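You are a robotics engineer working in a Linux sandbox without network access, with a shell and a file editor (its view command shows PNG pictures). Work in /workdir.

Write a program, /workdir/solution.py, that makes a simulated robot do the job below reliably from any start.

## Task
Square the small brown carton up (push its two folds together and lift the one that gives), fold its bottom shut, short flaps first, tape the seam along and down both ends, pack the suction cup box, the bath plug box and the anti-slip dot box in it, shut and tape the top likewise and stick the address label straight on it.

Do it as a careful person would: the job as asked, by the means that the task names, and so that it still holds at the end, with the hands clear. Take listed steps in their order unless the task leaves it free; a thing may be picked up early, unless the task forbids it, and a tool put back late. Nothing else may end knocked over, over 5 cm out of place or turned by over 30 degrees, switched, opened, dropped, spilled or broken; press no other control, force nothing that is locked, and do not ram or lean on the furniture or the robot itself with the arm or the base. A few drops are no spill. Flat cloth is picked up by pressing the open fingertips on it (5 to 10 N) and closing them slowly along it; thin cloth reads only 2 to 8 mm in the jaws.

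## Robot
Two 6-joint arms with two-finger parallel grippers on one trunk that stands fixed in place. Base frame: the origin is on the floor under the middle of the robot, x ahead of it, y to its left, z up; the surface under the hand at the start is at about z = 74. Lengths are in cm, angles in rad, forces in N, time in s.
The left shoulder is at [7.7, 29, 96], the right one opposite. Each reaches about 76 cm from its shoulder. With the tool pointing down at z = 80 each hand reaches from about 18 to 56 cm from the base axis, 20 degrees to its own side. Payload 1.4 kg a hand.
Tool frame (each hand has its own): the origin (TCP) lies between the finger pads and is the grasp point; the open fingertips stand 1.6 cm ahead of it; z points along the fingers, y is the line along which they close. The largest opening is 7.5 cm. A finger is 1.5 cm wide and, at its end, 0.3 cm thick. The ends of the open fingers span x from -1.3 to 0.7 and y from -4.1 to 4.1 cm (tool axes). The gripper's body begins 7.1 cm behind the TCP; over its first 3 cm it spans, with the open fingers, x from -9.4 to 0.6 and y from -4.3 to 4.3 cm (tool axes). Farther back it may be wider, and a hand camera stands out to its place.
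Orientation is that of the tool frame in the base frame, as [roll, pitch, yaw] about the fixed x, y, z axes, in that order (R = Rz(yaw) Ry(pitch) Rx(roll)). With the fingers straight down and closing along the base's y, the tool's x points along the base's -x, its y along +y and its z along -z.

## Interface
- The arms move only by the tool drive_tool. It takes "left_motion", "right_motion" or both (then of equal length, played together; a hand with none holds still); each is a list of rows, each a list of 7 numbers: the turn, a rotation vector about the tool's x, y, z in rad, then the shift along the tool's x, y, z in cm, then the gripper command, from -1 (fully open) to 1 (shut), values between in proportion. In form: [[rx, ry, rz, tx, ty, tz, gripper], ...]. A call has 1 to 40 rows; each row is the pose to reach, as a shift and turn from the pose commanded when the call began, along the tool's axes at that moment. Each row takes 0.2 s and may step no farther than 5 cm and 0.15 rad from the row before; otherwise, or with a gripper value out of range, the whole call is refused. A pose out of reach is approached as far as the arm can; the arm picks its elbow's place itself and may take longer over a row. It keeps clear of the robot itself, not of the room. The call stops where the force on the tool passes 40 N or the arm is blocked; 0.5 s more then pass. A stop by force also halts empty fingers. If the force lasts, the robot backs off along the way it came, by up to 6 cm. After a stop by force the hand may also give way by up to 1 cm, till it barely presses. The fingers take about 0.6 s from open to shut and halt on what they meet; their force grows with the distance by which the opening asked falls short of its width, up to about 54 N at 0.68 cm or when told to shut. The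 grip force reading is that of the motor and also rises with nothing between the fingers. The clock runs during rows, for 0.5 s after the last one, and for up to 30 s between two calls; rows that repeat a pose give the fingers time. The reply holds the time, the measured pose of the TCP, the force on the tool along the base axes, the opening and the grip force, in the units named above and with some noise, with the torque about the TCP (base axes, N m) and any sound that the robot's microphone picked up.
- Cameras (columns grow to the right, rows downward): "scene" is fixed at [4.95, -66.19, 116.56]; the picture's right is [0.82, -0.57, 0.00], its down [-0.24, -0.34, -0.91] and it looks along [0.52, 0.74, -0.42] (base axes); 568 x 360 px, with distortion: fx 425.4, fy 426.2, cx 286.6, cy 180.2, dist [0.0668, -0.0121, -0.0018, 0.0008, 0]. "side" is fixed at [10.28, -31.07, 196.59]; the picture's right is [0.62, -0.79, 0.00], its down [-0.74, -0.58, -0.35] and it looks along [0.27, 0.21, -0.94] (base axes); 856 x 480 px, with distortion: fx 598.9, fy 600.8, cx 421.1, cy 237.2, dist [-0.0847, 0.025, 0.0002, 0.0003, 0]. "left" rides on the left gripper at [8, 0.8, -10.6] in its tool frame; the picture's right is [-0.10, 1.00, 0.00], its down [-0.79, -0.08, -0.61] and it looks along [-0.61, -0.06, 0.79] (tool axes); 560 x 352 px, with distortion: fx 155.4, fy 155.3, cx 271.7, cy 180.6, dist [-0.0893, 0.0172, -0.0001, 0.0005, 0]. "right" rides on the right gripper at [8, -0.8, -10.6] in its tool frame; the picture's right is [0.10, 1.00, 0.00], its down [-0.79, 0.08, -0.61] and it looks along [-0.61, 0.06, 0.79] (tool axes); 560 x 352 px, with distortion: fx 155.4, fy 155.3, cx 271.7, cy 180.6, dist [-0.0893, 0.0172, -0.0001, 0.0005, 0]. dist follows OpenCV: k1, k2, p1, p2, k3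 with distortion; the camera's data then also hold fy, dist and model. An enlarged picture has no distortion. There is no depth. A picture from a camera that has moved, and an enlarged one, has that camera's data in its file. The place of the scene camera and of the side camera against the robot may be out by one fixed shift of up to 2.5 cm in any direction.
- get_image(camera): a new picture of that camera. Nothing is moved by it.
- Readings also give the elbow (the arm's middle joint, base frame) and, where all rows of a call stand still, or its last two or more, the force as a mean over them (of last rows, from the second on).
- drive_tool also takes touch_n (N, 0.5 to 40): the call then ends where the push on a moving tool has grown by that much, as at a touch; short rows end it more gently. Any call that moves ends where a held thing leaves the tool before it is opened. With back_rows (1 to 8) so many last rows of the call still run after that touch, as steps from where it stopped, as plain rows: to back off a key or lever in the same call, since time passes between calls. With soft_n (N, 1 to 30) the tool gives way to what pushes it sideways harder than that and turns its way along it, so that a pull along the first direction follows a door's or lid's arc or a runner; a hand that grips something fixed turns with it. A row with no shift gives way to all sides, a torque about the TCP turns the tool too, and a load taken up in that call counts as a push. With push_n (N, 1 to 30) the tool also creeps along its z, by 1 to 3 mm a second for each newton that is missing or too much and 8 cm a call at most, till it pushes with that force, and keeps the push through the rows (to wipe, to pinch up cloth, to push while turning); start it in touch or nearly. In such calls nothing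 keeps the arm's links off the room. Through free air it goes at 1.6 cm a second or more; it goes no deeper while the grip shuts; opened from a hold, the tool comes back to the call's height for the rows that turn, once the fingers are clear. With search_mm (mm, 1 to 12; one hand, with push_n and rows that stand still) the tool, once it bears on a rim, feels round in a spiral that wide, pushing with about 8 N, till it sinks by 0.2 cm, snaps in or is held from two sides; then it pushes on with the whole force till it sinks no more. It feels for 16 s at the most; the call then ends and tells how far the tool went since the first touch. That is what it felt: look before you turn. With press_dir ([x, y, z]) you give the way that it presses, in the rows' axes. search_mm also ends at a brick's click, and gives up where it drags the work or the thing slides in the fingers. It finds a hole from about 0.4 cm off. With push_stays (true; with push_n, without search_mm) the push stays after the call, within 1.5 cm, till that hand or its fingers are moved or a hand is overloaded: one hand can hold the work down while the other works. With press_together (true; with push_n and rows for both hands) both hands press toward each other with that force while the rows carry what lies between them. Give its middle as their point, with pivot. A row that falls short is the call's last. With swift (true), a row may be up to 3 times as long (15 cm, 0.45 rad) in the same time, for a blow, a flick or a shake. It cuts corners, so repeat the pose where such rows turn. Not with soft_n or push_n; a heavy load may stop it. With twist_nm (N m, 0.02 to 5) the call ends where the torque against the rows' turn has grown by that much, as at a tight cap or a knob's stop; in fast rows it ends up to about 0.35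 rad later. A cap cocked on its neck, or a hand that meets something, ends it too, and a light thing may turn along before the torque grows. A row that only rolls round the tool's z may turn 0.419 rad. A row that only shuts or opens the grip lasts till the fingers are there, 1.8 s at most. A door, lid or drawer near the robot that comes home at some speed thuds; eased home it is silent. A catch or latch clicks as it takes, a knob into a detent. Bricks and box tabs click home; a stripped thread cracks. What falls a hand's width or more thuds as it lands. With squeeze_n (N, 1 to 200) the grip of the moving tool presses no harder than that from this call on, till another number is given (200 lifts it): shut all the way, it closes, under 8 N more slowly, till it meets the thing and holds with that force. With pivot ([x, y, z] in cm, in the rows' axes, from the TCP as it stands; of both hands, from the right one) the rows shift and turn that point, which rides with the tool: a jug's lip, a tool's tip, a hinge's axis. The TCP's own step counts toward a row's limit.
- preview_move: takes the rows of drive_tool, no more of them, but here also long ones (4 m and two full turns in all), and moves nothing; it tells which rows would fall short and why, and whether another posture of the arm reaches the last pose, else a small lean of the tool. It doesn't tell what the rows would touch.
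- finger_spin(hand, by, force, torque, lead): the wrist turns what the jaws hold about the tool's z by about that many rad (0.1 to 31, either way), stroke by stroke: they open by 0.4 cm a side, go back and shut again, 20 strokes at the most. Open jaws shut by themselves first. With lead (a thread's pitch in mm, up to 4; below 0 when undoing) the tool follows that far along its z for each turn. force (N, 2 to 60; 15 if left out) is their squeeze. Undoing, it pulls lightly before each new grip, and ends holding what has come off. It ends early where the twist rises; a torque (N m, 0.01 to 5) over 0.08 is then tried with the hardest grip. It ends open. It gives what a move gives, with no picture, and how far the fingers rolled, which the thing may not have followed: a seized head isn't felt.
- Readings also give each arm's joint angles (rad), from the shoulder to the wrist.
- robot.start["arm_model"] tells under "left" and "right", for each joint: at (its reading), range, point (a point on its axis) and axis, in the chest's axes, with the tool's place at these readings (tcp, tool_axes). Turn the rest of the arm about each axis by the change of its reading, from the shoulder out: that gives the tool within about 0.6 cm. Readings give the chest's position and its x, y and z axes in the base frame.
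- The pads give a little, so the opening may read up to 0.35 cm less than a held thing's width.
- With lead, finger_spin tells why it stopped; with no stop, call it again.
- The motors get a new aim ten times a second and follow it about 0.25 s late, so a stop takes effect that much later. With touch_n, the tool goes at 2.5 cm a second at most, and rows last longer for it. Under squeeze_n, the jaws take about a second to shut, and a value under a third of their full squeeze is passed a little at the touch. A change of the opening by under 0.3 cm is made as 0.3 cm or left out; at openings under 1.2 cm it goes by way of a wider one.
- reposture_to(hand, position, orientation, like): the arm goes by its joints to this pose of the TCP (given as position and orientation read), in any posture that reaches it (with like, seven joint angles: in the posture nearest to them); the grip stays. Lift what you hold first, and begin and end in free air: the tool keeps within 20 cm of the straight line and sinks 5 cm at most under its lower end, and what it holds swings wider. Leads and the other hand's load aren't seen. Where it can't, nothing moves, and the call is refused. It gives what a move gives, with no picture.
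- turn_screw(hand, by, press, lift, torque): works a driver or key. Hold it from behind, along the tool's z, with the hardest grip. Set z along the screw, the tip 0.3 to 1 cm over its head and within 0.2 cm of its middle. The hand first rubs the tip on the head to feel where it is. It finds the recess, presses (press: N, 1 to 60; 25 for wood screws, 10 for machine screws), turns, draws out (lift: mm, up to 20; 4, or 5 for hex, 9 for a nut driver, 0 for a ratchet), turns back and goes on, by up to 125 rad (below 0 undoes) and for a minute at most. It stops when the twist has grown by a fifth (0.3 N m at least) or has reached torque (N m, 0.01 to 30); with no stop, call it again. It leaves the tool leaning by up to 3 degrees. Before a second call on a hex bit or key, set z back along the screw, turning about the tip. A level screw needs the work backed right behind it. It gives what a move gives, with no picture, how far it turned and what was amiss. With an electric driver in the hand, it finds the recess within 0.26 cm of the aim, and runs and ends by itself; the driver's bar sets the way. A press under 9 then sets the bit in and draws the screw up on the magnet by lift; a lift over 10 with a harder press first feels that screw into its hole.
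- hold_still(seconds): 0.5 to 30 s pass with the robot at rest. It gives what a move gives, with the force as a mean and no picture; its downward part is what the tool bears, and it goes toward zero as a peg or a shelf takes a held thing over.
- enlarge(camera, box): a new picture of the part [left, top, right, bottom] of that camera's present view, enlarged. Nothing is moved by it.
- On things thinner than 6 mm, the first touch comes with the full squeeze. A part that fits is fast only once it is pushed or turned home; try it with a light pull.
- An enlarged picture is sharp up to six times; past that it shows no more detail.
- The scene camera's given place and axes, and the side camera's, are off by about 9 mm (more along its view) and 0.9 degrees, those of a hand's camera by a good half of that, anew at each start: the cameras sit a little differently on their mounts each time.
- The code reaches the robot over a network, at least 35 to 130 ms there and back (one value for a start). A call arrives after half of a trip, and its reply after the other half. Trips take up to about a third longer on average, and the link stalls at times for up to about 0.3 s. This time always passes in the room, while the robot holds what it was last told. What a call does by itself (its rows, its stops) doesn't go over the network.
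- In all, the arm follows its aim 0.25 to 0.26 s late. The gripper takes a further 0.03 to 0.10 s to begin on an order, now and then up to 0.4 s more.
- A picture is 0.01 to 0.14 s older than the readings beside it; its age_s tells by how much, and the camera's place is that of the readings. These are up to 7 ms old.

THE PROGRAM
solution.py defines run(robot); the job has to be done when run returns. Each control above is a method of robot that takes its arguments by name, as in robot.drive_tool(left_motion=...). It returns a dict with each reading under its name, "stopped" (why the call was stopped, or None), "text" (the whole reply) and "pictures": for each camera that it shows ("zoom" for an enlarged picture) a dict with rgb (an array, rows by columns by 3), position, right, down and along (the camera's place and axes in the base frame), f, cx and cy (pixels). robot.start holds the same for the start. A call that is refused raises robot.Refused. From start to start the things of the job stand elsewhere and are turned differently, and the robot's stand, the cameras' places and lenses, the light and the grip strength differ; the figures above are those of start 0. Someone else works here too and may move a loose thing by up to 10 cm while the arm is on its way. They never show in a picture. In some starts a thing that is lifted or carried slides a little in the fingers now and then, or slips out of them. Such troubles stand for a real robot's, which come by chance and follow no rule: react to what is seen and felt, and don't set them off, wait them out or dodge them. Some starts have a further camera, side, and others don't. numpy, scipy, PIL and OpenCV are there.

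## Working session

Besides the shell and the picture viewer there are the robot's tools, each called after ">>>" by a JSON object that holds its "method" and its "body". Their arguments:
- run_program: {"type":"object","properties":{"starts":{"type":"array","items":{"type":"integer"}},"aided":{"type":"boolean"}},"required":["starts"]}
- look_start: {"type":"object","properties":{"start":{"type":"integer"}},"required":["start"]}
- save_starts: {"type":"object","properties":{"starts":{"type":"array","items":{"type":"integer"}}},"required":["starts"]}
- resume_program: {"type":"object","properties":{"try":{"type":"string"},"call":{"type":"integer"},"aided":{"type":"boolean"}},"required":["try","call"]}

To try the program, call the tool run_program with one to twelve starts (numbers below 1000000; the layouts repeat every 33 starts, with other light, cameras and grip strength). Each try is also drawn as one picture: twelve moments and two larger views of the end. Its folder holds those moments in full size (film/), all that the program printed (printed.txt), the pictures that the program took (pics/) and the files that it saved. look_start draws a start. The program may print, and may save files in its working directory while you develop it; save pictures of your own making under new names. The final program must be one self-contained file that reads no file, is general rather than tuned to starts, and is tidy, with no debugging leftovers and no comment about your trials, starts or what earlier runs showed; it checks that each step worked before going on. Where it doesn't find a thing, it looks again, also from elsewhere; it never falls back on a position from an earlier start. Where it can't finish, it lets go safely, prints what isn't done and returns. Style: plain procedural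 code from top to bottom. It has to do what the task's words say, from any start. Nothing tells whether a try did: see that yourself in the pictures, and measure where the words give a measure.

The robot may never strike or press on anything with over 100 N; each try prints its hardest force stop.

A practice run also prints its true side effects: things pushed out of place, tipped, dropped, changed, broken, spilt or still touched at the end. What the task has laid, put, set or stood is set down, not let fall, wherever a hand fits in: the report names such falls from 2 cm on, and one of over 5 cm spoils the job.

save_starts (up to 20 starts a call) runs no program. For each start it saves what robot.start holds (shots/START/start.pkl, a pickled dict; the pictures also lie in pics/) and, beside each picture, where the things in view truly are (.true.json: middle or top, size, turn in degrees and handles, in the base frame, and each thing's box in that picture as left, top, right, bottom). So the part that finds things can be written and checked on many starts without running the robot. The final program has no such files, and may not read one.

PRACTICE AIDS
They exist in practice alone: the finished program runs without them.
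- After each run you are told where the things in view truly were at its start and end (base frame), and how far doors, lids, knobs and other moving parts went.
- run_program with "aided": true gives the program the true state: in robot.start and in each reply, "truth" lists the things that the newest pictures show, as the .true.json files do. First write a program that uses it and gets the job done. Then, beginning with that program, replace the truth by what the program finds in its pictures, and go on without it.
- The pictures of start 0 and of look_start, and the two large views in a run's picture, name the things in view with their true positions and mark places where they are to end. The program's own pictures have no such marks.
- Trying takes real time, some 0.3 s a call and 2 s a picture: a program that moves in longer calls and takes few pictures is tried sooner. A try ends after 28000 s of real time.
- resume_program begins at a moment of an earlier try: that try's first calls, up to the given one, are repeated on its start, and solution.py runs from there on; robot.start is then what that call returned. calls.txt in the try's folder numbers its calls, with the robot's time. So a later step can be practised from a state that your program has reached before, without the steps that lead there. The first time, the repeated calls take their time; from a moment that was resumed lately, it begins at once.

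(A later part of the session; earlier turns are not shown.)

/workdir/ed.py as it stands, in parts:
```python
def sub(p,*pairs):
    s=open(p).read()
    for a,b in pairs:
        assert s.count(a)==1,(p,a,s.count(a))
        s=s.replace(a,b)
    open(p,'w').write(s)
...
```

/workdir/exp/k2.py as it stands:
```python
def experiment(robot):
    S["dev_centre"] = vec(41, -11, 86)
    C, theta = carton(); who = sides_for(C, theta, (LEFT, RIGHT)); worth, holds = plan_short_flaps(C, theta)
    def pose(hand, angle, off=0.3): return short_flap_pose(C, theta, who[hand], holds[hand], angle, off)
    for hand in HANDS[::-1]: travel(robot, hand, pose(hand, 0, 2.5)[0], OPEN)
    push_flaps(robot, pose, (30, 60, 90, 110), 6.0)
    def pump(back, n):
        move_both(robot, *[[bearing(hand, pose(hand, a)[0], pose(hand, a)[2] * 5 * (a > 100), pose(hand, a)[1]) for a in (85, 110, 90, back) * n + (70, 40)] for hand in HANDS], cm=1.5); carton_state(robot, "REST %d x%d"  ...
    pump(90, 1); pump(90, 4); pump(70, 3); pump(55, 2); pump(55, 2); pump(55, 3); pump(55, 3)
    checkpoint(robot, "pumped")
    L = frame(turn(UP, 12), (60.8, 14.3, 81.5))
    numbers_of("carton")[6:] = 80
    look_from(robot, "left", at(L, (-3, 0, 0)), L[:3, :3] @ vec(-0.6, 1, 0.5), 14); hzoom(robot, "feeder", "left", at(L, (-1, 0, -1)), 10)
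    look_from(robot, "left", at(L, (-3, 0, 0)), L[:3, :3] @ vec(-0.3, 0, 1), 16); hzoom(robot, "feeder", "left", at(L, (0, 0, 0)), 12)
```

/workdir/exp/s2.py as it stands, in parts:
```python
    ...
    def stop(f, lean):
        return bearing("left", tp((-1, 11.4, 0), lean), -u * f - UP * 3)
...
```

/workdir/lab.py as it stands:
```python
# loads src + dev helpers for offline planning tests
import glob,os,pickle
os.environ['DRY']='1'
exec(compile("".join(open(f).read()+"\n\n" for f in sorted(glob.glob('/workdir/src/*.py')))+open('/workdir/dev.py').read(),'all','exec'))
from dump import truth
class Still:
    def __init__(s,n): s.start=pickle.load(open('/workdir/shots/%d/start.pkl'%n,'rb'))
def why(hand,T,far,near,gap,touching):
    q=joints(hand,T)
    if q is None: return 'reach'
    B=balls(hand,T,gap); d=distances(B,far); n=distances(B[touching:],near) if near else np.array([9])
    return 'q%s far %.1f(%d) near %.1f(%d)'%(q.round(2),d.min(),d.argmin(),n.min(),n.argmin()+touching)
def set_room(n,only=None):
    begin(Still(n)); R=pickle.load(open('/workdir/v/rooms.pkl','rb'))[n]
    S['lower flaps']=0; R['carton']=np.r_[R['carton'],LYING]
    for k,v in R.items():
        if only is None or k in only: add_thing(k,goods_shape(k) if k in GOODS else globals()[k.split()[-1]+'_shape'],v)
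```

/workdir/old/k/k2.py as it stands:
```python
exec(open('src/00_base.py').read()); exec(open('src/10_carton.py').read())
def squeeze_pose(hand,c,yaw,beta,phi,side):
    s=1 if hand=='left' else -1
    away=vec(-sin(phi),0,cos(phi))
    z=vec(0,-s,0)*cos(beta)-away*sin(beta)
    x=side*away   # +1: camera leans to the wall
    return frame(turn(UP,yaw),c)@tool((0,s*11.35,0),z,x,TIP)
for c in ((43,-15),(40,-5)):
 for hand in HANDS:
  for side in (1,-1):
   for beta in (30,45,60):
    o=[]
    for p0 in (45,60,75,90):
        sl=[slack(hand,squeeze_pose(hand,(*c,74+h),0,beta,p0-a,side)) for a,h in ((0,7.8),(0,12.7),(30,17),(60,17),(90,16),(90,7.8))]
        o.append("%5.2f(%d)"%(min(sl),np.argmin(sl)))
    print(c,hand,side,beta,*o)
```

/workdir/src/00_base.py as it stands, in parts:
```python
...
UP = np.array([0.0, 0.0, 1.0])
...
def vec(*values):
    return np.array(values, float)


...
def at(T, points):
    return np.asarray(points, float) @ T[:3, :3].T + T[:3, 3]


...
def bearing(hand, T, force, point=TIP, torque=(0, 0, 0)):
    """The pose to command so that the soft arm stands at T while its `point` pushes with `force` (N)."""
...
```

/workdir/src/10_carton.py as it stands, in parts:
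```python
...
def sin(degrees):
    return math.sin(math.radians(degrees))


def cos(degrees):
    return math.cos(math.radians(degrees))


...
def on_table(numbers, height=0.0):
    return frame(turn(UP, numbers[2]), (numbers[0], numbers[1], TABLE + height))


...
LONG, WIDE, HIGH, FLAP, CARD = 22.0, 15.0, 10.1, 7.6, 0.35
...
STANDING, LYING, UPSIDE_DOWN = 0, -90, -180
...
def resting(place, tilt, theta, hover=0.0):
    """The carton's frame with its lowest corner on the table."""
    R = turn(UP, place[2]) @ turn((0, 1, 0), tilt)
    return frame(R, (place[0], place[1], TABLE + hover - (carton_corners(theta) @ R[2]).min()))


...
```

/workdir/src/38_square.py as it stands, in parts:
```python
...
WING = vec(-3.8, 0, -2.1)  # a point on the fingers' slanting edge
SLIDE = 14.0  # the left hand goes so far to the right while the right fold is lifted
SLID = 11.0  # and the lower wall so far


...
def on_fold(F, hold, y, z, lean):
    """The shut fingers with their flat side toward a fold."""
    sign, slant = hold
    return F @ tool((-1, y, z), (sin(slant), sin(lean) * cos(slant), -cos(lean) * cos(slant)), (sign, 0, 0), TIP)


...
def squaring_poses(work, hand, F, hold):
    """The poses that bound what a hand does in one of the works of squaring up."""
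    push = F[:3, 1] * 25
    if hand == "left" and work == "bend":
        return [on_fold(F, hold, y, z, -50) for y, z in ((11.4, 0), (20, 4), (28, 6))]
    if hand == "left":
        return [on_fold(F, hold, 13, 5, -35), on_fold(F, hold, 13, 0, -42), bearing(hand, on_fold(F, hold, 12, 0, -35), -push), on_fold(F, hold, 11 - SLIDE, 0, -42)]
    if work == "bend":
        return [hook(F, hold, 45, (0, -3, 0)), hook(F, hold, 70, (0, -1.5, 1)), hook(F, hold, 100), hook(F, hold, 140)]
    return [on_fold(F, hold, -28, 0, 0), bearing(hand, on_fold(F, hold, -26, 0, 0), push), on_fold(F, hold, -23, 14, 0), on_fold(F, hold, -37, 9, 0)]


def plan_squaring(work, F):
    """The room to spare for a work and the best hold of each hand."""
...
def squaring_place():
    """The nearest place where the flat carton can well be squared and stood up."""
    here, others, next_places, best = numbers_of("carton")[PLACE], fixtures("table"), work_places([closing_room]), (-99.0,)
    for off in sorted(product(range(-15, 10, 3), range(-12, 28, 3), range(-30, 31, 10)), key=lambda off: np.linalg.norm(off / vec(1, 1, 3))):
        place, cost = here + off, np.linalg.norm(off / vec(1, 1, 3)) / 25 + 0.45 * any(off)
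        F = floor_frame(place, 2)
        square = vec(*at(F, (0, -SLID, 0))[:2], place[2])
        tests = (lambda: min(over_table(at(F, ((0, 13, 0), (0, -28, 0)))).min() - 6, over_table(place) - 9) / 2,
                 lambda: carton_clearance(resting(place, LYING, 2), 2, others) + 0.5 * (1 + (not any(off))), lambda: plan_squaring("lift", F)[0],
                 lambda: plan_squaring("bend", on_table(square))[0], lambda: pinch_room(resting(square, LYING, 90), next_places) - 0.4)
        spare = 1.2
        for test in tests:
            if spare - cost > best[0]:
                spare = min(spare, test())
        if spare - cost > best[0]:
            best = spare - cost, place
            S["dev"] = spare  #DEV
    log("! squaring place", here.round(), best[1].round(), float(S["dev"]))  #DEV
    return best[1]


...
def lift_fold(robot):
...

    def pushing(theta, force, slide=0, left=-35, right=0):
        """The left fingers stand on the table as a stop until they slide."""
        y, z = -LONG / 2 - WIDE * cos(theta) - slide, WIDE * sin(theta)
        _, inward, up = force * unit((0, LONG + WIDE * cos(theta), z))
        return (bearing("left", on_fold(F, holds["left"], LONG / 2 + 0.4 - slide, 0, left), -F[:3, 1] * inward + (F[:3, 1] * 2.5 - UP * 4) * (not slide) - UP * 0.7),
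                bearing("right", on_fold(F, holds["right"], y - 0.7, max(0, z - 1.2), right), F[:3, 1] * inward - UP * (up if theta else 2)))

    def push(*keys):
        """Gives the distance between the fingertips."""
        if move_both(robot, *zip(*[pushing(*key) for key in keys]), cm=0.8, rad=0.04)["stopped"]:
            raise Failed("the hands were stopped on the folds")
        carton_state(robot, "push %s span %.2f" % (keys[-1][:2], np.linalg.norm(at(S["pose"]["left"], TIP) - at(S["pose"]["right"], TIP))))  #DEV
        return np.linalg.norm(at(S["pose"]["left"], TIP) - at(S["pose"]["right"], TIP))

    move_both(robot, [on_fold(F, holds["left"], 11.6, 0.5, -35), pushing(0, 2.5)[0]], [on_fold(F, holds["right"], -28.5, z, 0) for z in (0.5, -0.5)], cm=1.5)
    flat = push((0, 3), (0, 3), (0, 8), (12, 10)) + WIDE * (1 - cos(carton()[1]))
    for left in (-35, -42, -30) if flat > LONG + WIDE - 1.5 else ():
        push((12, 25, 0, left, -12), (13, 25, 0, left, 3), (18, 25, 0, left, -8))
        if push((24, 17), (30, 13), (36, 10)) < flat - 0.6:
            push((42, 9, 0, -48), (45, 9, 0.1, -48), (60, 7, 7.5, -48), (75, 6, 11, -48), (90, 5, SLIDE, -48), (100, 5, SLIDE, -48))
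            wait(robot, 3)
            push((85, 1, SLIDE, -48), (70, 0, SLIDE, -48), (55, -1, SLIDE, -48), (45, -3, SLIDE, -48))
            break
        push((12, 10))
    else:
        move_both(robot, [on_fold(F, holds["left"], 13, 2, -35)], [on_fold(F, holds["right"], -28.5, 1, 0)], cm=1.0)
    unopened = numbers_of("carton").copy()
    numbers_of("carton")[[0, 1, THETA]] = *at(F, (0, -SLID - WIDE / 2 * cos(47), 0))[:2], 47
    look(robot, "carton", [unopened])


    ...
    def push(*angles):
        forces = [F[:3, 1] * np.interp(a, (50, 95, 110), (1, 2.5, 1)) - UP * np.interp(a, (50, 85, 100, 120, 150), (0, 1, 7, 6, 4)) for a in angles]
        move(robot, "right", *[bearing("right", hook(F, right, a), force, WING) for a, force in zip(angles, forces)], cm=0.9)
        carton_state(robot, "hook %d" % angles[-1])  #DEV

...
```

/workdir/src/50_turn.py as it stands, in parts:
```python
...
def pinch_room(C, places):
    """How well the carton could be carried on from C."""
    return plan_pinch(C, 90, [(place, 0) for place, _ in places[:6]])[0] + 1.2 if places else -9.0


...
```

```bash
cd /workdir && cat src/60_tape.py dev.py
```

```text
# ---------------------------------------------------------------- taping
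# The gun's foot: origin under the middle of the roll as it lies, x toward the nose, z along the roll's axis.

ROLLER, ROLLER_RADIUS = vec(10.55, -5.86, 2.9), 1.15
TAPE_DOWN = 5.0  # the tape goes so far down the ends
END = LONG / 2 + CARD + ROLLER_RADIUS
RUN = ((-END - 3.5, -TAPE_DOWN, 0), (-END, ROLLER_RADIUS, 0), (-3, ROLLER_RADIUS, 0), (2, ROLLER_RADIUS, -20), (8, ROLLER_RADIUS, -48),
       (END, 0, -48), (END, -TAPE_DOWN, -48), (END + 2, -TAPE_DOWN, -25), (END + 7, -TAPE_DOWN, -18))  # the roller's places and the gun's tilt
CENTRE_OF_WEIGHT, GUN_WEIGHT, HANDLE_WIDE = vec(-1.5, -1, 2.9), 4.5, 2.1
GUN_BALLS = np.array([(10.4, -5.6, z, 1.3) for z in (-1.4, 1.4)] + [(8, -4.3, z, 1.6) for z in (-1.2, 1.2)] + [(5.5, -3, 0, 2.7)]
                     + [(3.4 * cos(a), 3.4 * sin(a), z, 2.1) for a in range(0, 360, 45) for z in (-0.8, 0.8)]
                     + [(x, -2.8, 0, 1.8) for x in (-8, -11, -14, -17)]) + (0, 0, 2.9, 0)


def gun_shape(numbers):
    G = on_table(numbers, 2.9)
    roll = ring(shifted(G, UP * 0.12), 3.7, 5.35, 4.7, "tape") + ring(shifted(G, UP * 2.5), 0, 3.7, 0.1, "steel blue")
    handle = block(G @ frame(None, (-12.37, -2.7, 0)), (12.85, 1.85, 3), "steel blue")
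    return roll + [handle, (*handle[:2], ""), block(G, (10, 10, 5.8)), block(G @ frame(None, (7, -3.8, 0)), (9.5, 6.5, 5.8))]


def gun_grip(way, lean, x=-8.0):
    """Tool pose on the gun's handle; the hand's camera is over the roll (way 1) or away from it (way -1)."""
    return tool((x, -2.8, 2.4), (sin(lean), 0, -cos(lean)), (way, 0, 0))


WORKING_GRIP = gun_grip(1, 10)
GUN_LOAD = outline("gun", inv(WORKING_GRIP))


def shift_gun(robot, places):
    keys = [key for key in product((1, -1), range(-20, 71, 10), (-8.5, -11, -14, -17)) if handle_room(gun_grip(*key)) > 0.3]
    shift(robot, "gun", [("right", gun_grip(way, lean, x), (x + 8.5) / 2 - abs(lean - 15) / 60) for way, lean, x in keys], places)


def handle_room(grip):
    """How far the open fingers of a grip stay from the gun's roll."""
    fingers = FINGER_BALLS.copy()
    fingers[:, 1] = (fingers[:, 1] + 3) * FINGER_SIDES
    points = at(grip, fingers[:, :3])
    return (np.maximum(np.linalg.norm(points[:, :2], axis=1) - 5.4, points[:, 2] - 5.5) - fingers[:, 3]).min()


def gun_fits(place, far):
    """How far the lying gun stays from other things and within the table's edges."""
    return min(distances(outline("gun", on_table(place)), far).min(), over_table(place) - 6)


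def fetch_gun(robot):
    """Take the gun in the grip for taping; if it lies wrong for that, turn it on the table first."""
    look(robot, "gun")
    far, beside_it, lying = room("gun"), room("gun", "table"), numbers_of("gun")
    if grip_room("right", "gun", lying, WORKING_GRIP, far) < 0.4:
        places = []
        for place in map(np.array, product(range(12, 64, 3), range(-66, 0, 3), range(-90, 151, 10))):
            from_carton = np.hypot(*(numbers_of("carton")[:2] - place[:2]))
            if from_carton > 22 and over_table(place) > 7 and grip_room("right", "gun", place, WORKING_GRIP, far) > 0.7 and gun_fits(place, beside_it) > 1.2:
                way = np.linalg.norm(vec(*(place - lying)[:2], wrap(place[2] - lying[2]) / 5))
                places.append((place, min(gun_fits(place, beside_it), 3.0) / 2 + min(from_carton, 32) / 6 - way / 20))
        shift_gun(robot, places)
    take(robot, "right", "gun", WORKING_GRIP)


def return_gun(robot):
    """Lay the gun back where it was at first."""
    look(robot, "gun")
    far, home = room("gun", "table"), S["gun's place"]
    for _ in range(3):
        off = numbers_of("gun") - home
        if np.hypot(*off[:2]) < 2.5 and abs(wrap(off[2])) < 14:
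            return
        offs = [vec(*off) for off in product((0, -1, 1), (0, -1, 1), (0, -8, 8))]
        shift_gun(robot, [(home + off, min(2.0, gun_fits(home + off, far)) - np.linalg.norm(off / vec(1, 1, 8)) / 3) for off in offs])
    raise Failed("the gun is not back in its place")


def seam_frame(C):
    """Origin in the middle of the shut flaps, x along the seam to the left, z up."""
    along = C[:3, 1] * np.sign(C[1, 1])
    return frame(turn(UP, yaw_of(along)), at(C, (0, 0, (HIGH + CARD) / 2)))


def rolling(B, along, height, tilt):
    """The gun with its roller's axis at a place in the seam's frame; tilt 0 has the nose down, more has it forward."""
    x, y = vec(sin(tilt), 0, -cos(tilt)), vec(-cos(tilt), 0, -sin(tilt))
    R = np.column_stack([x, y, cross(x, y)])
    return B @ frame(R, vec(along, 0, height) - R @ ROLLER)


def straddle(B, hold, height):
    along, lean, sign = hold
    return B @ tool((along, 0, height), (-sin(lean), 0, -cos(lean)), (sign, 0, 0), TIP)


def plan_straddle(B, near):
    """The worth and the hold of the best way for the left hand to keep both flaps shut while the tape is begun."""
    far, options = fixtures("gun"), [(-9.0, None)]
    gun = balls("right", rolling(B, 0, ROLLER_RADIUS, 0) @ WORKING_GRIP, 2.2, GUN_LOAD)
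    for hold in product((6, 8), range(0, 51, 10), (1, -1)):
        spare = min(margin("left", straddle(B, hold, 7), far, near, 7.5), margin("left", straddle(B, hold, 0), far, None, 3))
        if spare > 0:
            options.append((min(spare, 1.5, between(gun, balls("left", straddle(B, hold, 0), 3)) / 2) - hold[1] / 100, hold))
    return max(options)


def taping_room(C, theta):
    """The room to spare for both hands while a seam is taped."""
    B, far, near = seam_frame(C), fixtures("gun"), packed(carton_blocks(C, theta, [90] * 4))
    spare = min(margin("right", rolling(B, *key) @ WORKING_GRIP, far, None, 2.2, load=GUN_LOAD) for key in RUN)
    return spare if spare < 0 else min(spare, plan_straddle(B, near)[0], plan_beside(B, near)[0])


def beside(B, hold, height):
    """The left hand's two fingertips on the far flap, clear of the gun's lane."""
    along, out, sign, splay, lean = hold
    return B @ tool((along, -out, height), (-sin(lean), sin(splay) * cos(lean), -cos(splay) * cos(lean)), (0, sign, 0), TIP)


def plan_beside(B, near):
    """The room to spare and the hold beside the lane that keeps farthest from the gun's run and the room."""
    far, options = fixtures("gun"), []
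    right = np.vstack([balls("right", rolling(B, *key) @ WORKING_GRIP, 2.2, GUN_LOAD) for key in RUN[2:-1]])
    for hold in [(along, out, sign, splay, lean) for along in (0, 3, 6) for out in (5, 6) for sign in (1, -1) for splay in (15, 30, 45) for lean in (0, 15, 30, 45)]:
        T = beside(B, hold, 0)
        spare = margin("left", T, far, near, 0.0)
        if spare > 0.3:
            spare = min(spare + 0.5, margin("left", beside(B, hold, 4), far, near, 0.0) + 0.5, between(right, balls("left", T, 0.0)), 2.0)
            options.append((spare - hold[1] / 3 - (hold[3] + hold[4]) / 100, spare, hold))
    return max(options, default=(0, -9, None))[1:]


def hold_flaps(robot):
    """Press both long flaps shut with the left hand; gives its hold."""
    B = seam_frame(carton()[0])
    hold = plan_straddle(B, packed(carton_blocks(*carton(), [90] * 4)))[1]
    log("! straddle", hold, float(taping_room(*carton())))  #DEV
    if hold is None:
        raise Failed("the seam is out of reach")
    travel(robot, "left", straddle(B, hold, 7), OPEN)
    confirm(robot, "carton")
    B, sprung = seam_frame(carton()[0]), numbers_of("carton").copy()
    move(robot, "left", straddle(B, hold, 4), bearing("left", straddle(B, hold, 2.5), -UP * 8), cm=1)
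    drive(robot, {"left": line(S["aim"]["left"], bearing("left", straddle(B, hold, 0), -UP * 15), least=8)}, {"left": gap_command(3)})
    numbers_of("carton")[LONG_FLAPS] = 90
    look(robot, "carton", [carton_but(FLAPS.start + side, 45) for side in (FAR, NEAR)], free=())
    if numbers_of("carton")[LONG_FLAPS].min() < 70:
        move(robot, "left", straddle(B, hold, 1), straddle(B, hold, 8))
        numbers_of("carton")[:] = sprung
        raise Failed("the long flaps do not shut")
    return hold


def run_gun(robot, hold):
    """Run the gun up the right end, along the seam and down the left end, while the left hand holds the carton."""
    r, B = ROLLER_RADIUS, seam_frame(carton()[0])
    S["B"] = B  #DEV
    second_hold = plan_beside(B, packed(carton_blocks(*carton(), [90] * 4)))[1]
    if second_hold is None:
        raise Failed("the seam is out of reach")

    def roll(*keys, cm=1.0):
        """Take the roller through places along and above the seam, each with a tilt and the forces there; gives where it has got to."""
        move(robot, "right", *[carrying("right", rolling(B, *key[:3]), B[:3, 0] * key[3] + UP * key[4], ROLLER) for key in keys], cm=cm, rad=0.08)
        gun_state(robot, keys[-1])  #DEV
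        return at(inv(B) @ S["pose"]["right"] @ inv(grip_of("right")), ROLLER)

    travel(robot, "right", carrying("right", rolling(B, *RUN[0])))
    see_grip(robot, "right")
    checkpoint(robot, "ready%d" % S["lower flaps"])  #DEV
    sag = np.clip(-TAPE_DOWN - roll((-END - 1, -TAPE_DOWN, 0, 0, 0))[2], -1, 1)
    roll((-END, sag - TAPE_DOWN, 0, 7, 0))
    roll((-END, -2.5, 0, 7, 2), (-END, -0.5, 0, 5, 3))
    for pull in range(3, 16, 2):
        if roll((0.3 * r - END, 0.7 * r, 0, 3, pull))[2] > 0.5 * r:
            break
    roll((r - END, r, 0, 4, 0), (3 - END, r, 0, 3, -7), (-3, r, 0, 2, -7))
    snap(robot, "top", at(B, (-8, 0, -3)), 14)  #DEV
    move(robot, "left", straddle(B, hold, 1), straddle(B, hold, 7))
    travel(robot, "left", beside(B, second_hold, 4), SHUT)
    move(robot, "left", beside(B, second_hold, 0), bearing("left", beside(B, second_hold, 0), -UP * 12), cm=1)
    roll((2, r, -20, 0, -7), (8, r, -48, 0, -7))
    for pull in range(-1, 12, 2):
        if roll((END - 0.5, r, -48, pull, -6))[2] < 0.2:
            break
    move(robot, "left", bearing("left", beside(B, second_hold, 0), -UP * 15 + B[:3, 0] * 3))
    roll((END, -1.5, -48, -2, 0), (END, -2, -48, -6, -1), cm=0.7)
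    for pull in range(0, 12, 2):
        if roll((END, -TAPE_DOWN, -48, -6, -pull), cm=0.7)[2] < 0.3 - TAPE_DOWN:
            break
    snap(robot, "down", at(B, (8, 0, 0)), 25)  #DEV
    roll((END + 0.5, -TAPE_DOWN, -48, 0, 0))
    roll(*[(END + 0.8 + (tilt + 48) / 22, -TAPE_DOWN, tilt, 0, 0) for tilt in (-38, -28, -18)], (*RUN[-1], 0, 0))
    move(robot, "left", beside(B, second_hold, 4))
    roll((END + 7, 6, -10, 0, 0), cm=2)


def tape_seam(robot):
    run_gun(robot, hold_flaps(robot))
    set_down(robot, "right", S["held"]["right"]["numbers"])
    look(robot, "carton", [carton_but(LONG_FLAPS, angles) for angles in ((55, 55), (90, 55), (55, 90))])
    lane = at(seam_frame(carton()[0]), [(x, y, 0.2) for x in range(-10, 11) for y in (-0.8, 0.8)])
    if numbers_of("carton")[LONG_FLAPS].min() < 75 or shows(robot, "tape", lane) < 0.5:
        raise Failed("the tape does not hold the seam")

# ======== DEV HARNESS ========
import pickle, os, time, sys, traceback
np.set_printoptions(precision=2, suppress=True, linewidth=200)
_LOG = []
DRY = os.environ.get('DRY')
_REC = []
def log(*a):
    _LOG.append(" ".join(("%.2f" % x) if isinstance(x, float) else str(x) for x in a))
class Dev:
    def __init__(self, robot, n=0):
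        self.r = robot; self.n = n; self.start = robot.start; self.Refused = robot.Refused
        self.truth = {t["name"].replace("small brown carton ", ""): t for t in robot.start.get("truth", [])}
        self.t = robot.start.get("time", 0)
    def __getattr__(self, name):
        f = getattr(self.r, name)
        def call(**kw):
            self.n += 1
            r = f(**kw)
            if "truth" in r:
                self.truth = {t["name"].replace("small brown carton ", ""): t for t in r["truth"]}
            self.t = r.get("time", self.t)
            _REC.append((self.n, name, {k: v for k, v in kw.items() if "motion" not in k}, {k: v for k, v in r.items() if k != "pictures"}, {h: S["aim"][h].copy() for h in S.get("aim", {})}))
            extra = [l for l in r["text"].split("\n") if l.split(":")[0] not in ("time", "chest position", "chest axes") and not l.startswith(("left_", "right_")) and "joints allow" not in l and "stops so far" not in l]
            if name not in ("enlarge", "get_image", "preview_move") and extra:
                log("   #%d" % self.n, name, " | ".join(extra)[:260])
            return r
        return call
def state(robot, tag="", hands=HANDS):
    out = "#%d t%.0f %s" % (robot.n, robot.t, tag)
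    for h in hands:
        P, A = S["pose"][h], S["aim"][h]
        out += " %s p%s e%s a%.1f F%s g%.1f" % (h[0].upper(), P[:3, 3].round(1), (P[:3, 3] - A[:3, 3]).round(1), math.degrees(apart(P, A)[1]), S["force"][h].round(0).astype(int), S["gap"][h])
    log(out)
def angles(robot):
    T = robot.truth
    g = lambda k: "%4.0f" % T[k]["now"] if k in T else "   ?"
    ins = T.get("inside", {})
    log("     wall", g("left wall"), g("right wall"), "| bot LRFB", *[g(s + " bottom flap") for s in ("left", "right", "front", "back")], "| top", *[g(s + " top flap") for s in ("left", "right", "front", "back")], "| in", ins.get("top"), ins.get("yaw"))
def dev_project(cam, P):
    d = np.atleast_2d(P) - cam["position"]
    z = d @ cam["along"]
    return np.c_[cam["f"] * (d @ cam["right"]) / z + cam["cx"], cam["f"] * (d @ cam["down"]) / z + cam["cy"]], z
def snap(robot, tag, centre=None, size=22, cams=("scene",)):
    for c in cams:
        if c in HANDS:
            pic = robot.get_image(camera=c)["pictures"][c]
        else:
            cam = S["dev_cams"].get(c)
            if cam is None: continue
            uv, z = dev_project(cam, centre if centre is not None else S["dev_centre"])
            r = cam["f"] * size / z[0]
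            H, W = cam["shape"][:2]
            box = [max(0, uv[0, 0] - r), max(0, uv[0, 1] - r * .62), min(W, uv[0, 0] + r), min(H, uv[0, 1] + r * .62)]
            try:
                pic = robot.enlarge(camera=c, box=[int(b) for b in box])["pictures"]["zoom"]
            except robot.Refused as e:
                log("snap refused", e); continue
        cv2.imwrite("s%03d_%s_%s.jpg" % (robot.n, tag, c), pic["rgb"][:, :, ::-1], [cv2.IMWRITE_JPEG_QUALITY, 92])
def checkpoint(robot, tag):
    keep = plain_state()
    pickle.dump((robot.n, keep), open("ck_%s.pkl" % tag, "wb"))
    _LOG[-1] += " ck %s call %d" % (tag, robot.n)
def run(robot):
    t0 = time.time()
    if RESUME:
        n, old = pickle.loads(RESUME)
        restore_state(old)
        robot = Dev(robot, n)
        if not robot.truth:
            robot.preview_move(left_motion=[[0, 0, 0, 0, 0, 0, S["grip"]["left"]]])
    else:
        begin(robot)
        S["dev_cams"] = {c: dict({k: v for k, v in p.items() if k != "rgb"}, shape=p["rgb"].shape) for c, p in robot.start["pictures"].items()}
        robot = Dev(robot)
    try:
        experiment(robot)
    except Exception:
        log(traceback.format_exc()[-900:])
    log("real time %.0f s, calls %d, sim %.0f s" % (time.time() - t0, robot.n, robot.t))
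    open("log.txt", "w").write("\n".join(_LOG) + "\n")
    pickle.dump(_REC, open("rec.pkl", "wb"))
def true_flat(robot):
    ins = robot.truth["inside"]
    R = turn(UP, ins["yaw"] + 90)
    p = vec(*ins["top"][:2], 74) + R[:, 0] * 4.5
    return frame(R, p)
def hzoom(robot, tag, hand, centre, size):
    pic = robot.get_image(camera=hand)["pictures"][hand]
    cam = {k: np.array(v) for k, v in pic.items() if k != "rgb"}
    uv, z = dev_project(cam, centre)
    r = cam["f"] * size / z[0]
    H, W = pic["rgb"].shape[:2]
    box = [max(0, uv[0, 0] - r), max(0, uv[0, 1] - r * .62), min(W, uv[0, 0] + r), min(H, uv[0, 1] + r * .62)]
    pic = robot.enlarge(camera=hand, box=[int(b) for b in box])["pictures"]["zoom"]
    cv2.imwrite("s%03d_%s_%s.jpg" % (robot.n, tag, hand), pic["rgb"][:, :, ::-1], [cv2.IMWRITE_JPEG_QUALITY, 92])
def tr(robot, *names):
    for k, t in robot.truth.items():
        if any(n in k for n in names): log("     ", *[b for a, b in t.items() if a not in ("box", "size")], *(("in carton", at(inv(C), t["centre"]).round(1)) if k in GOODS and (C := true_carton(robot)[0]) is not None else ()))
def true_carton(robot):
    """true carton in the frame of the first half (z to the true bottom, x to the true back), or of the second"""
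    T = robot.truth
    th = T["left wall"]["now"] if "left wall" in T else T["right wall"]["now"] if "right wall" in T else 180 - T["back wall"]["now"] if "back wall" in T else S.get("dev_theta", 90)
    S["dev_theta"] = th
    a, b, flaps = [], [], {}
    for s, name in enumerate(("back", "front", "left", "right")):
        if name + " wall" in T: a.append(wall(s, th)[0]); b.append(T[name + " wall"]["centre"])
        for e, end in ((1, "bottom"), (-1, "top")):
            t = T.get("%s %s flap" % (name, end))
            if t:
                flaps[s, e] = t["now"]; h, _, d, _, _ = flap(s, th, t["now"], e)
                a += [h, h + d * 3.8]; b += [t["pivot"], t["centre"]]
    a, b = np.array(a), np.array(b)
    if len(a) < 4: log("true_carton: too few parts"); return None, th, flaps
    R = Rotation.align_vectors(b - b.mean(0), a - a.mean(0))[0].as_matrix()
    C = frame(R, b.mean(0) - R @ a.mean(0))
    if S.get("lower flaps"):
        return C @ frame(turn((0, 1, 0), 180)), 180 - th, {((1, 0, 2, 3)[s], -e): v for (s, e), v in flaps.items()}
    return C, th, flaps
def carton_state(robot, tag=""):
    if not robot.truth: return None, 90, {}
    C, th, fl = true_carton(robot)
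    g = lambda e: " ".join("%3.0f" % fl[s, e] if (s, e) in fl else "  ?" for s in SIDES)
    low = max([abs(v - S.get("lower flaps", 0)) for (s, e), v in fl.items() if e < 0] + [0])
    log("  %s wall %.0f | %s |%s" % (tag, th, g(1), " LOW " + g(-1) if low > 6 else ""), *(() if C is None else (C[:3, 3].round(1), "yaw %.0f tip %.0f" % (yaw_of(C[:3, 1]) - 90, math.degrees(math.acos(C[2, 2]))))))
    return C, th, fl
def jmove(robot, hand, *poses, **kw):
    path, A = [], S["aim"][hand]
    for T in poses:
        if slack(hand, T) < 0: log("SLACK", hand, slack(hand, T), joints(hand, T))
        path += joint_path(hand, A, T); A = T
    return drive(robot, {hand: path}, **kw)
def both(robot, L, R, cm=2.5, rad=0.11, **kw):
    pl, pr = [S["aim"]["left"]], [S["aim"]["right"]]
    for A, B in zip(L, R):
        n = max(len(line(pl[-1], A, cm, rad)), len(line(pr[-1], B, cm, rad)))
        pl += line(pl[-1], A, cm, rad, n); pr += line(pr[-1], B, cm, rad, n)
    return drive(robot, {"left": pl[1:], "right": pr[1:]}, **kw)
class Fixed:
    def __init__(self, *blocks): self.blocks = list(blocks)
    def __call__(self, numbers): return self.blocks
def room0():
    S["things"] = {}; S.pop("room", None)
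    for name, numbers in (("suction cup box", (30.2, 14.2, -61)), ("bath plug box", (47.3, 17.1, 116)), ("anti-slip dot box", (32.8, 26.1, 164))):
        add_thing(name, goods_shape(name), numbers)
    for name, b in {"table": block(frame(None, (50, 0, 64)), (200, 200, 20)), "feeder": block(frame(turn(UP, -78), (64.1, 15, 77.7)), (12, 11.8, 7.5)), "wall": block(frame(None, (30, 59, 100)), (200, 20, 200)),
        "leaflet": block(frame(turn(UP, 3) @ turn((0, 1, 0), 27), (66.5, -14, 87)), (1, 42, 30))}.items():
        add_thing(name, Fixed(b), ())
    S.setdefault("load", {})
def true_numbers(robot, tag=""):
    C, th, fl = carton_state(robot, tag)
    if C is None: return None
    old = numbers_of("carton"); R = C[:3, :3] @ turn((0, 1, 0), old[8]).T
    if R[2, 2] < 0.95: log("!! posture is off", R[2, 2]); return None
    return vec(C[0, 3], C[1, 3], yaw_of(R[:, 0]), th, *[fl.get((s, 1), old[4 + s]) for s in SIDES], old[8])
def see_carton(robot, tag=""):
    n = true_numbers(robot, tag)
    if n is not None and not (DRY and "carton" in S["things"]):
        if "carton" in S["things"]: _LOG[-1] += " off %s" % (numbers_of("carton") - n)[:3].round(1)
        add_thing("carton", carton_shape, n)
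def skew0():
    set_skew("left", skew_for("left", [0.4, 0.6, -0.6, -4.0, -1.3, 1.3], vec(0, -0.4, -0.1)))
    set_skew("right", skew_for("right", [0.1, 0, 1.0, -0.2, -0.8, -0.5], vec(0, -0.3, -0.2)))
def gun_state(robot, key):
    B = S["B"]; G = inv(B) @ S["pose"]["right"] @ inv(S["held"]["right"]["grip"])
    t = robot.truth.get("blue tape gun", {}); c = at(B @ G, (-3.6, -0.75, 2.9)); i = robot.truth.get("inside", {})
    log("#%d" % robot.n, "roll", np.round(key, 1), "->", at(G, ROLLER).round(1), "%.0f" % math.degrees(math.atan2(G[0, 0], -G[2, 0])), *(("gun", (B[:3, :3].T @ (vec(*t["centre"]) - c)).round(1)) if t else ()), *(("box", at(inv(B), i["top"])[:2].round(1)) if i else ()))
def boxes_state(robot):
    C = true_carton(robot)[0] if robot.truth else None
    if C is not None: log("  boxes", *["%s %s %.0f" % (k[:4], at(inv(C), t["centre"]).round(1), wrap(t["yaw"] - yaw_of(C[:3, 1]), 180)) for k, t in robot.truth.items() if k in GOODS and k not in S["things"]])


def true_look(robot, *names):
    if "carton" in names: see_carton(robot)
    for k in names:
        if k in GOODS and k in robot.truth and not DRY: t = robot.truth[k]; log("      believed - true", numbers_of(k) - (*t["centre"][:2], t["yaw"])); numbers_of(k)[:] = *t["centre"][:2], t["yaw"]
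def look_from(robot, hand, target, side, dist=22):
    best = None
    for R in leanings(75, range(0, 360, 20)):
        v = R @ vec(-0.61, 0, 0.79)
        for d in (dist, dist + 6):
            T = frame(R, target + unit(side) * d - R @ vec(8, 0, -10.6)); w = -v @ unit(side)
            if w > 0.85 and (best is None or w > best[0]) and margin(hand, T, room(), None, 7.5) > 2 and between(balls(hand, T), standing(other(hand))) > 3: best = w, T
    travel(robot, hand, best[1])
def begin_step(robot, title):
    S["step"] = [s[0] for s in steps()].index(title)
    if "carton" in S["things"]: S["dev_centre"] = carton()[0][:3, 3]
    log("! ====", S["step"], title, "t%.0f" % robot.t)
    if not DRY: checkpoint(robot, "s%d" % S["step"])
def true_place(robot, name):
    T = robot.truth
    if name == "carton": return true_numbers(robot)
    if name in GOODS and name in T: return vec(*T[name]["centre"][:2], T[name]["yaw"])
    if name == "gun" and "blue tape gun" in T: t = T["blue tape gun"]; return vec(*at(on_table((*t["centre"][:2], t["yaw"])), (3.6, .75, 0))[:2], t["yaw"])
    if name == "feeder" and "address label" in T: t = T["address label"]; return vec(*t["centre"][:2], t["yaw"] + 90)
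def plain_state():
    strip = lambda k, t: dict(t, shape=None if k in GOODS or k == "in hand" else t["shape"].__name__)
    return dict(S, views={}, things={k: strip(k, t) for k, t in S["things"].items()}, held={h: strip(t["name"], t) for h, t in S["held"].items()})
def restore_state(old):
    S.clear(); S.update(old)
    for k, t in list(S["things"].items()) + [(t["name"], t) for t in S["held"].values()]:
        t["shape"] = goods_shape(k) if k in GOODS else globals().get(t["shape"])
_PICS = []
def keep_look(robot, name, views, before=None, found=()):
    for k in ([name] if name != "survey" else ("carton", "gun", "feeder", *GOODS)):
        t = S["things"][k]; n = len(_LOG); true = true_place(robot, k) if robot.truth else None
        if k == "carton" and true is not None: del _LOG[n:]
        d = None if true is None else t["numbers"] - true
        if d is not None: d[2] = wrap(d[2], 180)
        moved = isinstance(before, dict) and np.abs((t["numbers"] - before["numbers"])[:8] / vec(1, 1, 4, 4, 8, 8, 8, 8)[:len(t["numbers"])]).max() > 1
        if moved or not isinstance(before, dict) or not well_seen(k) or len(found) > 1 or (d is not None and np.abs(d[:8] / vec(.8, .8, 3, 4, 10, 10, 16, 16)[:len(d)]).max() > 1):
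            log("#%d see" % robot.n, k[:7], t["numbers"][:2].round(1), t["numbers"][2:].round(1 if k == "in hand" else 0), *(() if d is None else ("err", d[:2].round(1), d[2:8].round().astype(int))), "s%.0f n%d d%.2f" % (100 * t["share"], t["count"], t["doubt"][:2].max()), *([[int(100 * quality(f)) for f in found]] * (len(found) > 1)))
    if not DRY:
        pickle.dump((name, plain_state(), before if isinstance(before, (str, type(None))) else before["numbers"], [v["dev"] for v in views], robot.truth), open("look_%03d_%s.pkl" % (robot.n, name[:4]), "wb"))


_make_view = make_view
def make_view(camera, picture):
    return dict(_make_view(camera, picture), dev=(camera, dict(picture, rgb=cv2.imencode(".jpg", picture["rgb"], [1, 97, cv2.IMWRITE_JPEG_SAMPLING_FACTOR, cv2.IMWRITE_JPEG_SAMPLING_FACTOR_444])[1]), {k: dict(S[k]) for k in ("read", "pose", "gap", "load", "skew")}))
```

```bash
cd /workdir && cat k2.py && cat plan.py && cat ed.py
```

```text
exec(open('/workdir/lab.py').read())
from multiprocessing import Pool
def one(n):
    global SLIDE,SLID
    SLIDE=SLID=0
    set_room(n); _LOG.clear(); t=time.time(); p=squaring_place(); F=floor_frame(p,2)
    return n,_LOG[-1][16:],'lift %.1f %s'%plan_squaring('lift',F),'bend %.1f %s'%plan_squaring('bend',F),'%.0fs'%(time.time()-t)
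with Pool(2) as p:
    for o in p.imap(one,range(32)): print(re.sub(r"'left': |'right': | +(?= )",'',' '.join(map(str,o))))
# kinematic dry run of the whole job on modelled layouts: plan.py 0,1,2 [v]
exec(open('/workdir/lab.py').read())
from multiprocessing import Pool
class Mock:
    class Refused(Exception): pass
    n=0; t=0; truth={}
    def rep(s,P=None):
        o=dict(text='',stopped=None,time=s.t)
        for h in HANDS:
            A=(P or {}).get(h,S['sent'][h]); o[h+'_position']=A[:3,3]; o[h+'_orientation']=Rotation.from_matrix(A[:3,:3]).as_euler('xyz'); o[h+'_ft_force']=[0,0,0]; o[h+'_finger_gap']=max(s.width.get(h,.3),(1-S['grip'][h])*3.75)
        return o
    def drive_tool(s,**k):
        s.n+=1; P={}
        for h in HANDS:
            rows=k.get(h+'_motion')
            if rows is None: continue
            bad=0
            for r in rows:
                P[h]=S['sent'][h]@frame(Rotation.from_rotvec(r[:3]).as_matrix(),r[3:6]); bad+=joints(h,P[h],AS_READ) is None
            if bad: log('!! out of reach',h,bad)
            n=len(rows)
        s.t+=n*.2+.6
        return s.rep(P)
    def hold_still(s,seconds): s.t+=seconds; return s.rep()
def look(*a,**k): return 0.0
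def nothing(*a,**k): return None,20,{}
survey=see_grip=snap=boxes_state=carton_state=tr=gun_state=checkpoint=state=print_=nothing
def shows(*a): return np.nan
_take=take
def take(robot,hand,name,grip):
    robot.width[hand]=handling(name)[0]; _take(robot,hand,name,grip)
_release=release
def release(robot,hand,gap):
    _release(robot,hand,gap); robot.width[hand]=.3
_aof=ahead_of_friction
def ahead_of_friction(hand,path):
    w=min(-1 if q is None else min((q-JOINT_LOW).min(),(JOINT_HIGH-q).min()) for T in path for q in [joints(hand,T)])
    if w<-0.03: log('!  beyond limit',hand,'%.2f'%w,[f.name for f in traceback.extract_stack()[-5:-2]])
    return _aof(hand,path)
def one(n):
    global print
    _LOG.clear(); set_room(n); S['play']=dict.fromkeys(HANDS,0*JOINT_PLAY); S["gun's place"]=numbers_of('gun').copy(); r=Mock(); r.width={}; t0=time.time(); print=nothing
    for h in HANDS: S['aim'][h]=S['pose'][h]=S['sent'][h]=S['read'][h]=tool((30,ARM_BASE[h][1]*.7,104),-UP,(-1,0,0))
    try: left=carry_out(r,steps()); res='OK' if not left else 'STOP '+left[0][0]
    except Exception: res='CRASH '+traceback.format_exc()[-500:]
    L=[l for l in _LOG if l.startswith('!' if len(sys.argv)>2 else ('!!','!  '))]
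    L=list(dict.fromkeys(L))
    return re.sub(r'array|np\.float64| +(?= )|(?<=\[) ','','%d %s t%.0f cpu %.0f pinch %d pass %d gun %d'%(n,res,r.t,time.time()-t0,*[sum(l.startswith(k) for l in _LOG) for k in ('! pinch','! shift','! shift gun')])+''.join('\n   '+l[:200] for l in L))
if __name__=='__main__':
    N=range(32) if sys.argv[1]=='all' else [int(a) for a in sys.argv[1].split(',')]
    with Pool(2) as p:
        for o in p.imap(one,N): sys.stdout.write(o+'\n'); sys.stdout.flush()
def sub(p,*pairs):
    s=open(p).read()
    for a,b in pairs:
        assert s.count(a)==1,(p,a,s.count(a))
        s=s.replace(a,b)
    open(p,'w').write(s)
def redef(p,name,text):
    """replace a top-level function"""
    import re
    s=open(p).read(); m=re.search(r'^def %s\(.*?(?=^\S|\Z)'%name,s,re.S|re.M); assert m,(p,name)
    tail=s[m.end():]
    open(p,'w').write((s[:m.start()]+(text.strip('\n')+'\n\n\n' if text else '')+tail).rstrip('\n')+'\n')
```

```bash
cd /workdir && export OMP_NUM_THREADS=1 && cp -r src old/src_ctx10 && python - <<'E'
from ed import *
sub('src/38_square.py',
("SLIDE = 14.0  # the left hand goes so far to the right while the right fold is lifted\nSLID = 11.0  # and the lower wall so far\n",""),
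("[on_fold(F, hold, 13, 5, -35), on_fold(F, hold, 13, 0, -42), bearing(hand, on_fold(F, hold, 12, 0, -35), -push), on_fold(F, hold, 11 - SLIDE, 0, -42)]",
 "[on_fold(F, hold, 13, 5, -35), on_fold(F, hold, 12, 0, -45), bearing(hand, on_fold(F, hold, 12, 0, -35), -push)]"),
("on_fold(F, hold, -23, 14, 0), on_fold(F, hold, -37, 9, 0)]","on_fold(F, hold, -9, 14, 0), on_fold(F, hold, -24, 9, 0)]"),
("        square = vec(*at(F, (0, -SLID, 0))[:2], place[2])\n",""),
('plan_squaring("bend", on_table(square))[0], lambda: pinch_room(resting(square, LYING, 90), next_places) - 0.4)','plan_squaring("bend", F)[0], lambda: pinch_room(resting((*F[:2, 3], place[2]), LYING, 90), next_places) - 0.4)'),
('''    def pushing(theta, force, slide=0, left=-35, right=0):
        """The left fingers stand on the table as a stop until they slide."""
        y, z = -LONG / 2 - WIDE * cos(theta) - slide, WIDE * sin(theta)''','''    def pushing(theta, force, left=-35, right=0):
        """The left fingers stand on the table as a stop."""
        y, z = -LONG / 2 - WIDE * cos(theta), WIDE * sin(theta)'''),
('LONG / 2 + 0.4 - slide, 0, left), -F[:3, 1] * inward + (F[:3, 1] * 2.5 - UP * 4) * (not slide) - UP * 0.7),','LONG / 2 + 0.4, 0, left), F[:3, 1] * (2.5 - inward) - UP * 4.7),'),
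('''push((42, 9, 0, -48), (45, 9, 0.1, -48), (60, 7, 7.5, -48), (75, 6, 11, -48), (90, 5, SLIDE, -48), (100, 5, SLIDE, -48))''','''push((45, 9, -45), (60, 7, -45), (75, 6, -45), (90, 5, -45), (100, 5, -45))'''),
('''push((85, 1, SLIDE, -48), (70, 0, SLIDE, -48), (55, -1, SLIDE, -48), (45, -3, SLIDE, -48))''','''push((85, 1, -45), (70, 0, -45), (55, -1, -45), (45, -3, -45))'''),
("(0, -SLID - WIDE / 2 * cos(47), 0)","(0, -WIDE / 2 * cos(47), 0)"))
sub('k2.py',("    global SLIDE,SLID\n    SLIDE=SLID=0\n",""))
sub('plan.py',("_aof=ahead_of_friction","""_lf=lift_fold
def lift_fold(robot):
    global move_both
    _lf(robot)
_aof=ahead_of_friction"""))
E
timeout 500 python plan.py 0,4 v | cut -c1-200
```

```text
0 OK t605 cpu 27 pinch 2 pass 6 gun 2
 ! ==== 0 find the things t0
 ! ==== 1 square the carton up t0
 ! places 10 [40. -10. 46.] 2.0 [40. -6. 46.] 2.0
 ! squaring place [45. -14. 3.] [45. -14. 3.] 1.20
 ! lifting 1.50 {'left': (-1, 0), 'right': (-1, 0)}
 ! bend 1.50 (-1, 0) (-1, 15)
 ! ==== 2 fold the short bottom flaps t38
 ! places 20 [40. -10. 46.] 4.0 [40. -6. 46.] 4.0
 ! pinch 4.4 left [0, 0, -30, 1] 15 [40. -6. 46.]
 ! short 1.06 (-3.5, -1, 12, 0, 0) (-3.5, -1, 12, 30, 5)
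 ! ==== 3 fold the long bottom flaps t90
 ! long 1.30 (1, 50, -30) (-1, 50, 0)
 ! ==== 4 tape the bottom t114
 ! shift gun right spare 1.8 bonus -0.2 [60. -46. 13.] [51 -45 30]
 ! straddle (8, 30, 1) 1.20
 ! ==== 5 turn the carton over t214
 ! places 30 [42. -6. 40.] 5.5 [42. -8. 46.] 5.5
 ! topple 1.3 (1, (40, 60), (0, 42)) (-1, (0, 60), (0, 60)) [37. -6. 60.]
 ! shift bath plug box left spare 2.0 bonus -0.2 [47. 17. 116.] [47. 26. 180.]
 ! ==== 6 pack the suction cup box t249
 ! pinch 5.2 right [0, -3.5, -15, 1] 35 [42. -10. 52.]
 ! shift suction cup box left spare 2.0 bonus -0.2 [30. 14. -61.] [32. 14. 330.]
 ! ==== 7 pack the anti-slip dot box t306
 ! shift anti-slip dot box left spare 1.8 bonus 0.0 [33. 26. 164.] [29. 8. 30.]
 ! ==== 8 pack the bath plug box t354
 ! shift bath plug box left spare 2.0 bonus 0.0 [47. 26. 180.] [29. 8. 30.]
 ! ==== 9 fold the short top flaps t404
 ! short 1.28 (-3.5, -1, 12, 0, 0) (-3.5, -1, 0, 20, 0)
 ! ==== 10 fold the long top flaps t429
 ! long 0.70 (1, 30, -20) (-1, 40, 0)
 ! ==== 11 tape the top t453
 ! ==== 12 put the tape gun back t533
 ! shift gun right spare 1.8 bonus -0.2 [51. -45. 30.] [60. -46. 13.]
 ! ==== 13 stick the label on t549
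 ! label ((1.4460556433367906), (1, 15, 0)) 2.00 (-1, 15, 0)
4 OK t599 cpu 24 pinch 2 pass 5 gun 2
 ! ==== 0 find the things t0
 ! ==== 1 square the carton up t0
 ! places 10 [42. -8. 46.] 2.0 [42. -10. 40.] 2.0
 ! squaring place [46. -12. -9.] [46. -12. -9.] 1.20
 ! lifting 1.50 {'left': (-1, 0), 'right': (-1, 0)}
 ! bend 1.50 (-1, 5) (-1, 15)
 ! ==== 2 fold the short bottom flaps t38
 ! places 20 [42. -8. 46.] 4.0 [42. -10. 40.] 4.0
 ! pinch 5.3 left [0, 0, -30, 1] 15 [42. -6. 40.]
 ! short 1.04 (-3.5, -1, 12, 0, 0) (-3.5, -1, 12, 20, 5)
 ! ==== 3 fold the long bottom flaps t89
 ! long 1.17 (1, 50, -50) (-1, 50, 0)
 ! ==== 4 tape the bottom t117
 ! shift gun right spare 1.8 bonus -0.2 [62. -40. 1.] [57 -39 40]
 ! straddle (8, 30, 1) 1.20
 ! ==== 5 turn the carton over t219
 ! places 30 [42. -10. 52.] 6.0 [42. -6. 52.] 6.0
 ! topple 1.4 (1, (60, 60), (20, 42)) (-1, (0, 60), (0, 60)) [42. -6. 60.]
 ! ==== 6 pack the suction cup box t240
 ! pinch 6.2 right [0, -3.5, -15, 1] 15 [42. -10. 52.]
 ! shift suction cup box right spare 2.0 bonus -0.8 [38. 23. 35.] [38. -58. 0.]
 ! ==== 7 pack the anti-slip dot box t310
 ! shift anti-slip dot box left spare 1.2 bonus -0.2 [35. 40. 34.] [38. 11. 330.]
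 ! ==== 8 pack the bath plug box t353
 ! shift bath plug box left spare 1.8 bonus -0.8 [ 55. 30. -126.] [38. 11. 150.]
 ! ==== 9 fold the short top flaps t393
 ! short 1.28 (-3.5, -1, 12, 0, 0) (-3.5, -1, 0, 20, 0)
 ! ==== 10 fold the long top flaps t418
 ! long 0.70 (1, 30, -20) (-1, 40, 0)
 ! ==== 11 tape the top t442
 ! ==== 12 put the tape gun back t524
 ! shift gun right spare 1.8 bonus -0.2 [57. -39. 40.] [62. -40. 1.]
 ! ==== 13 stick the label on t541
 ! label ((1.4460556433367906), (1, 15, 0)) 2.00 (-1, 15, 0)
```

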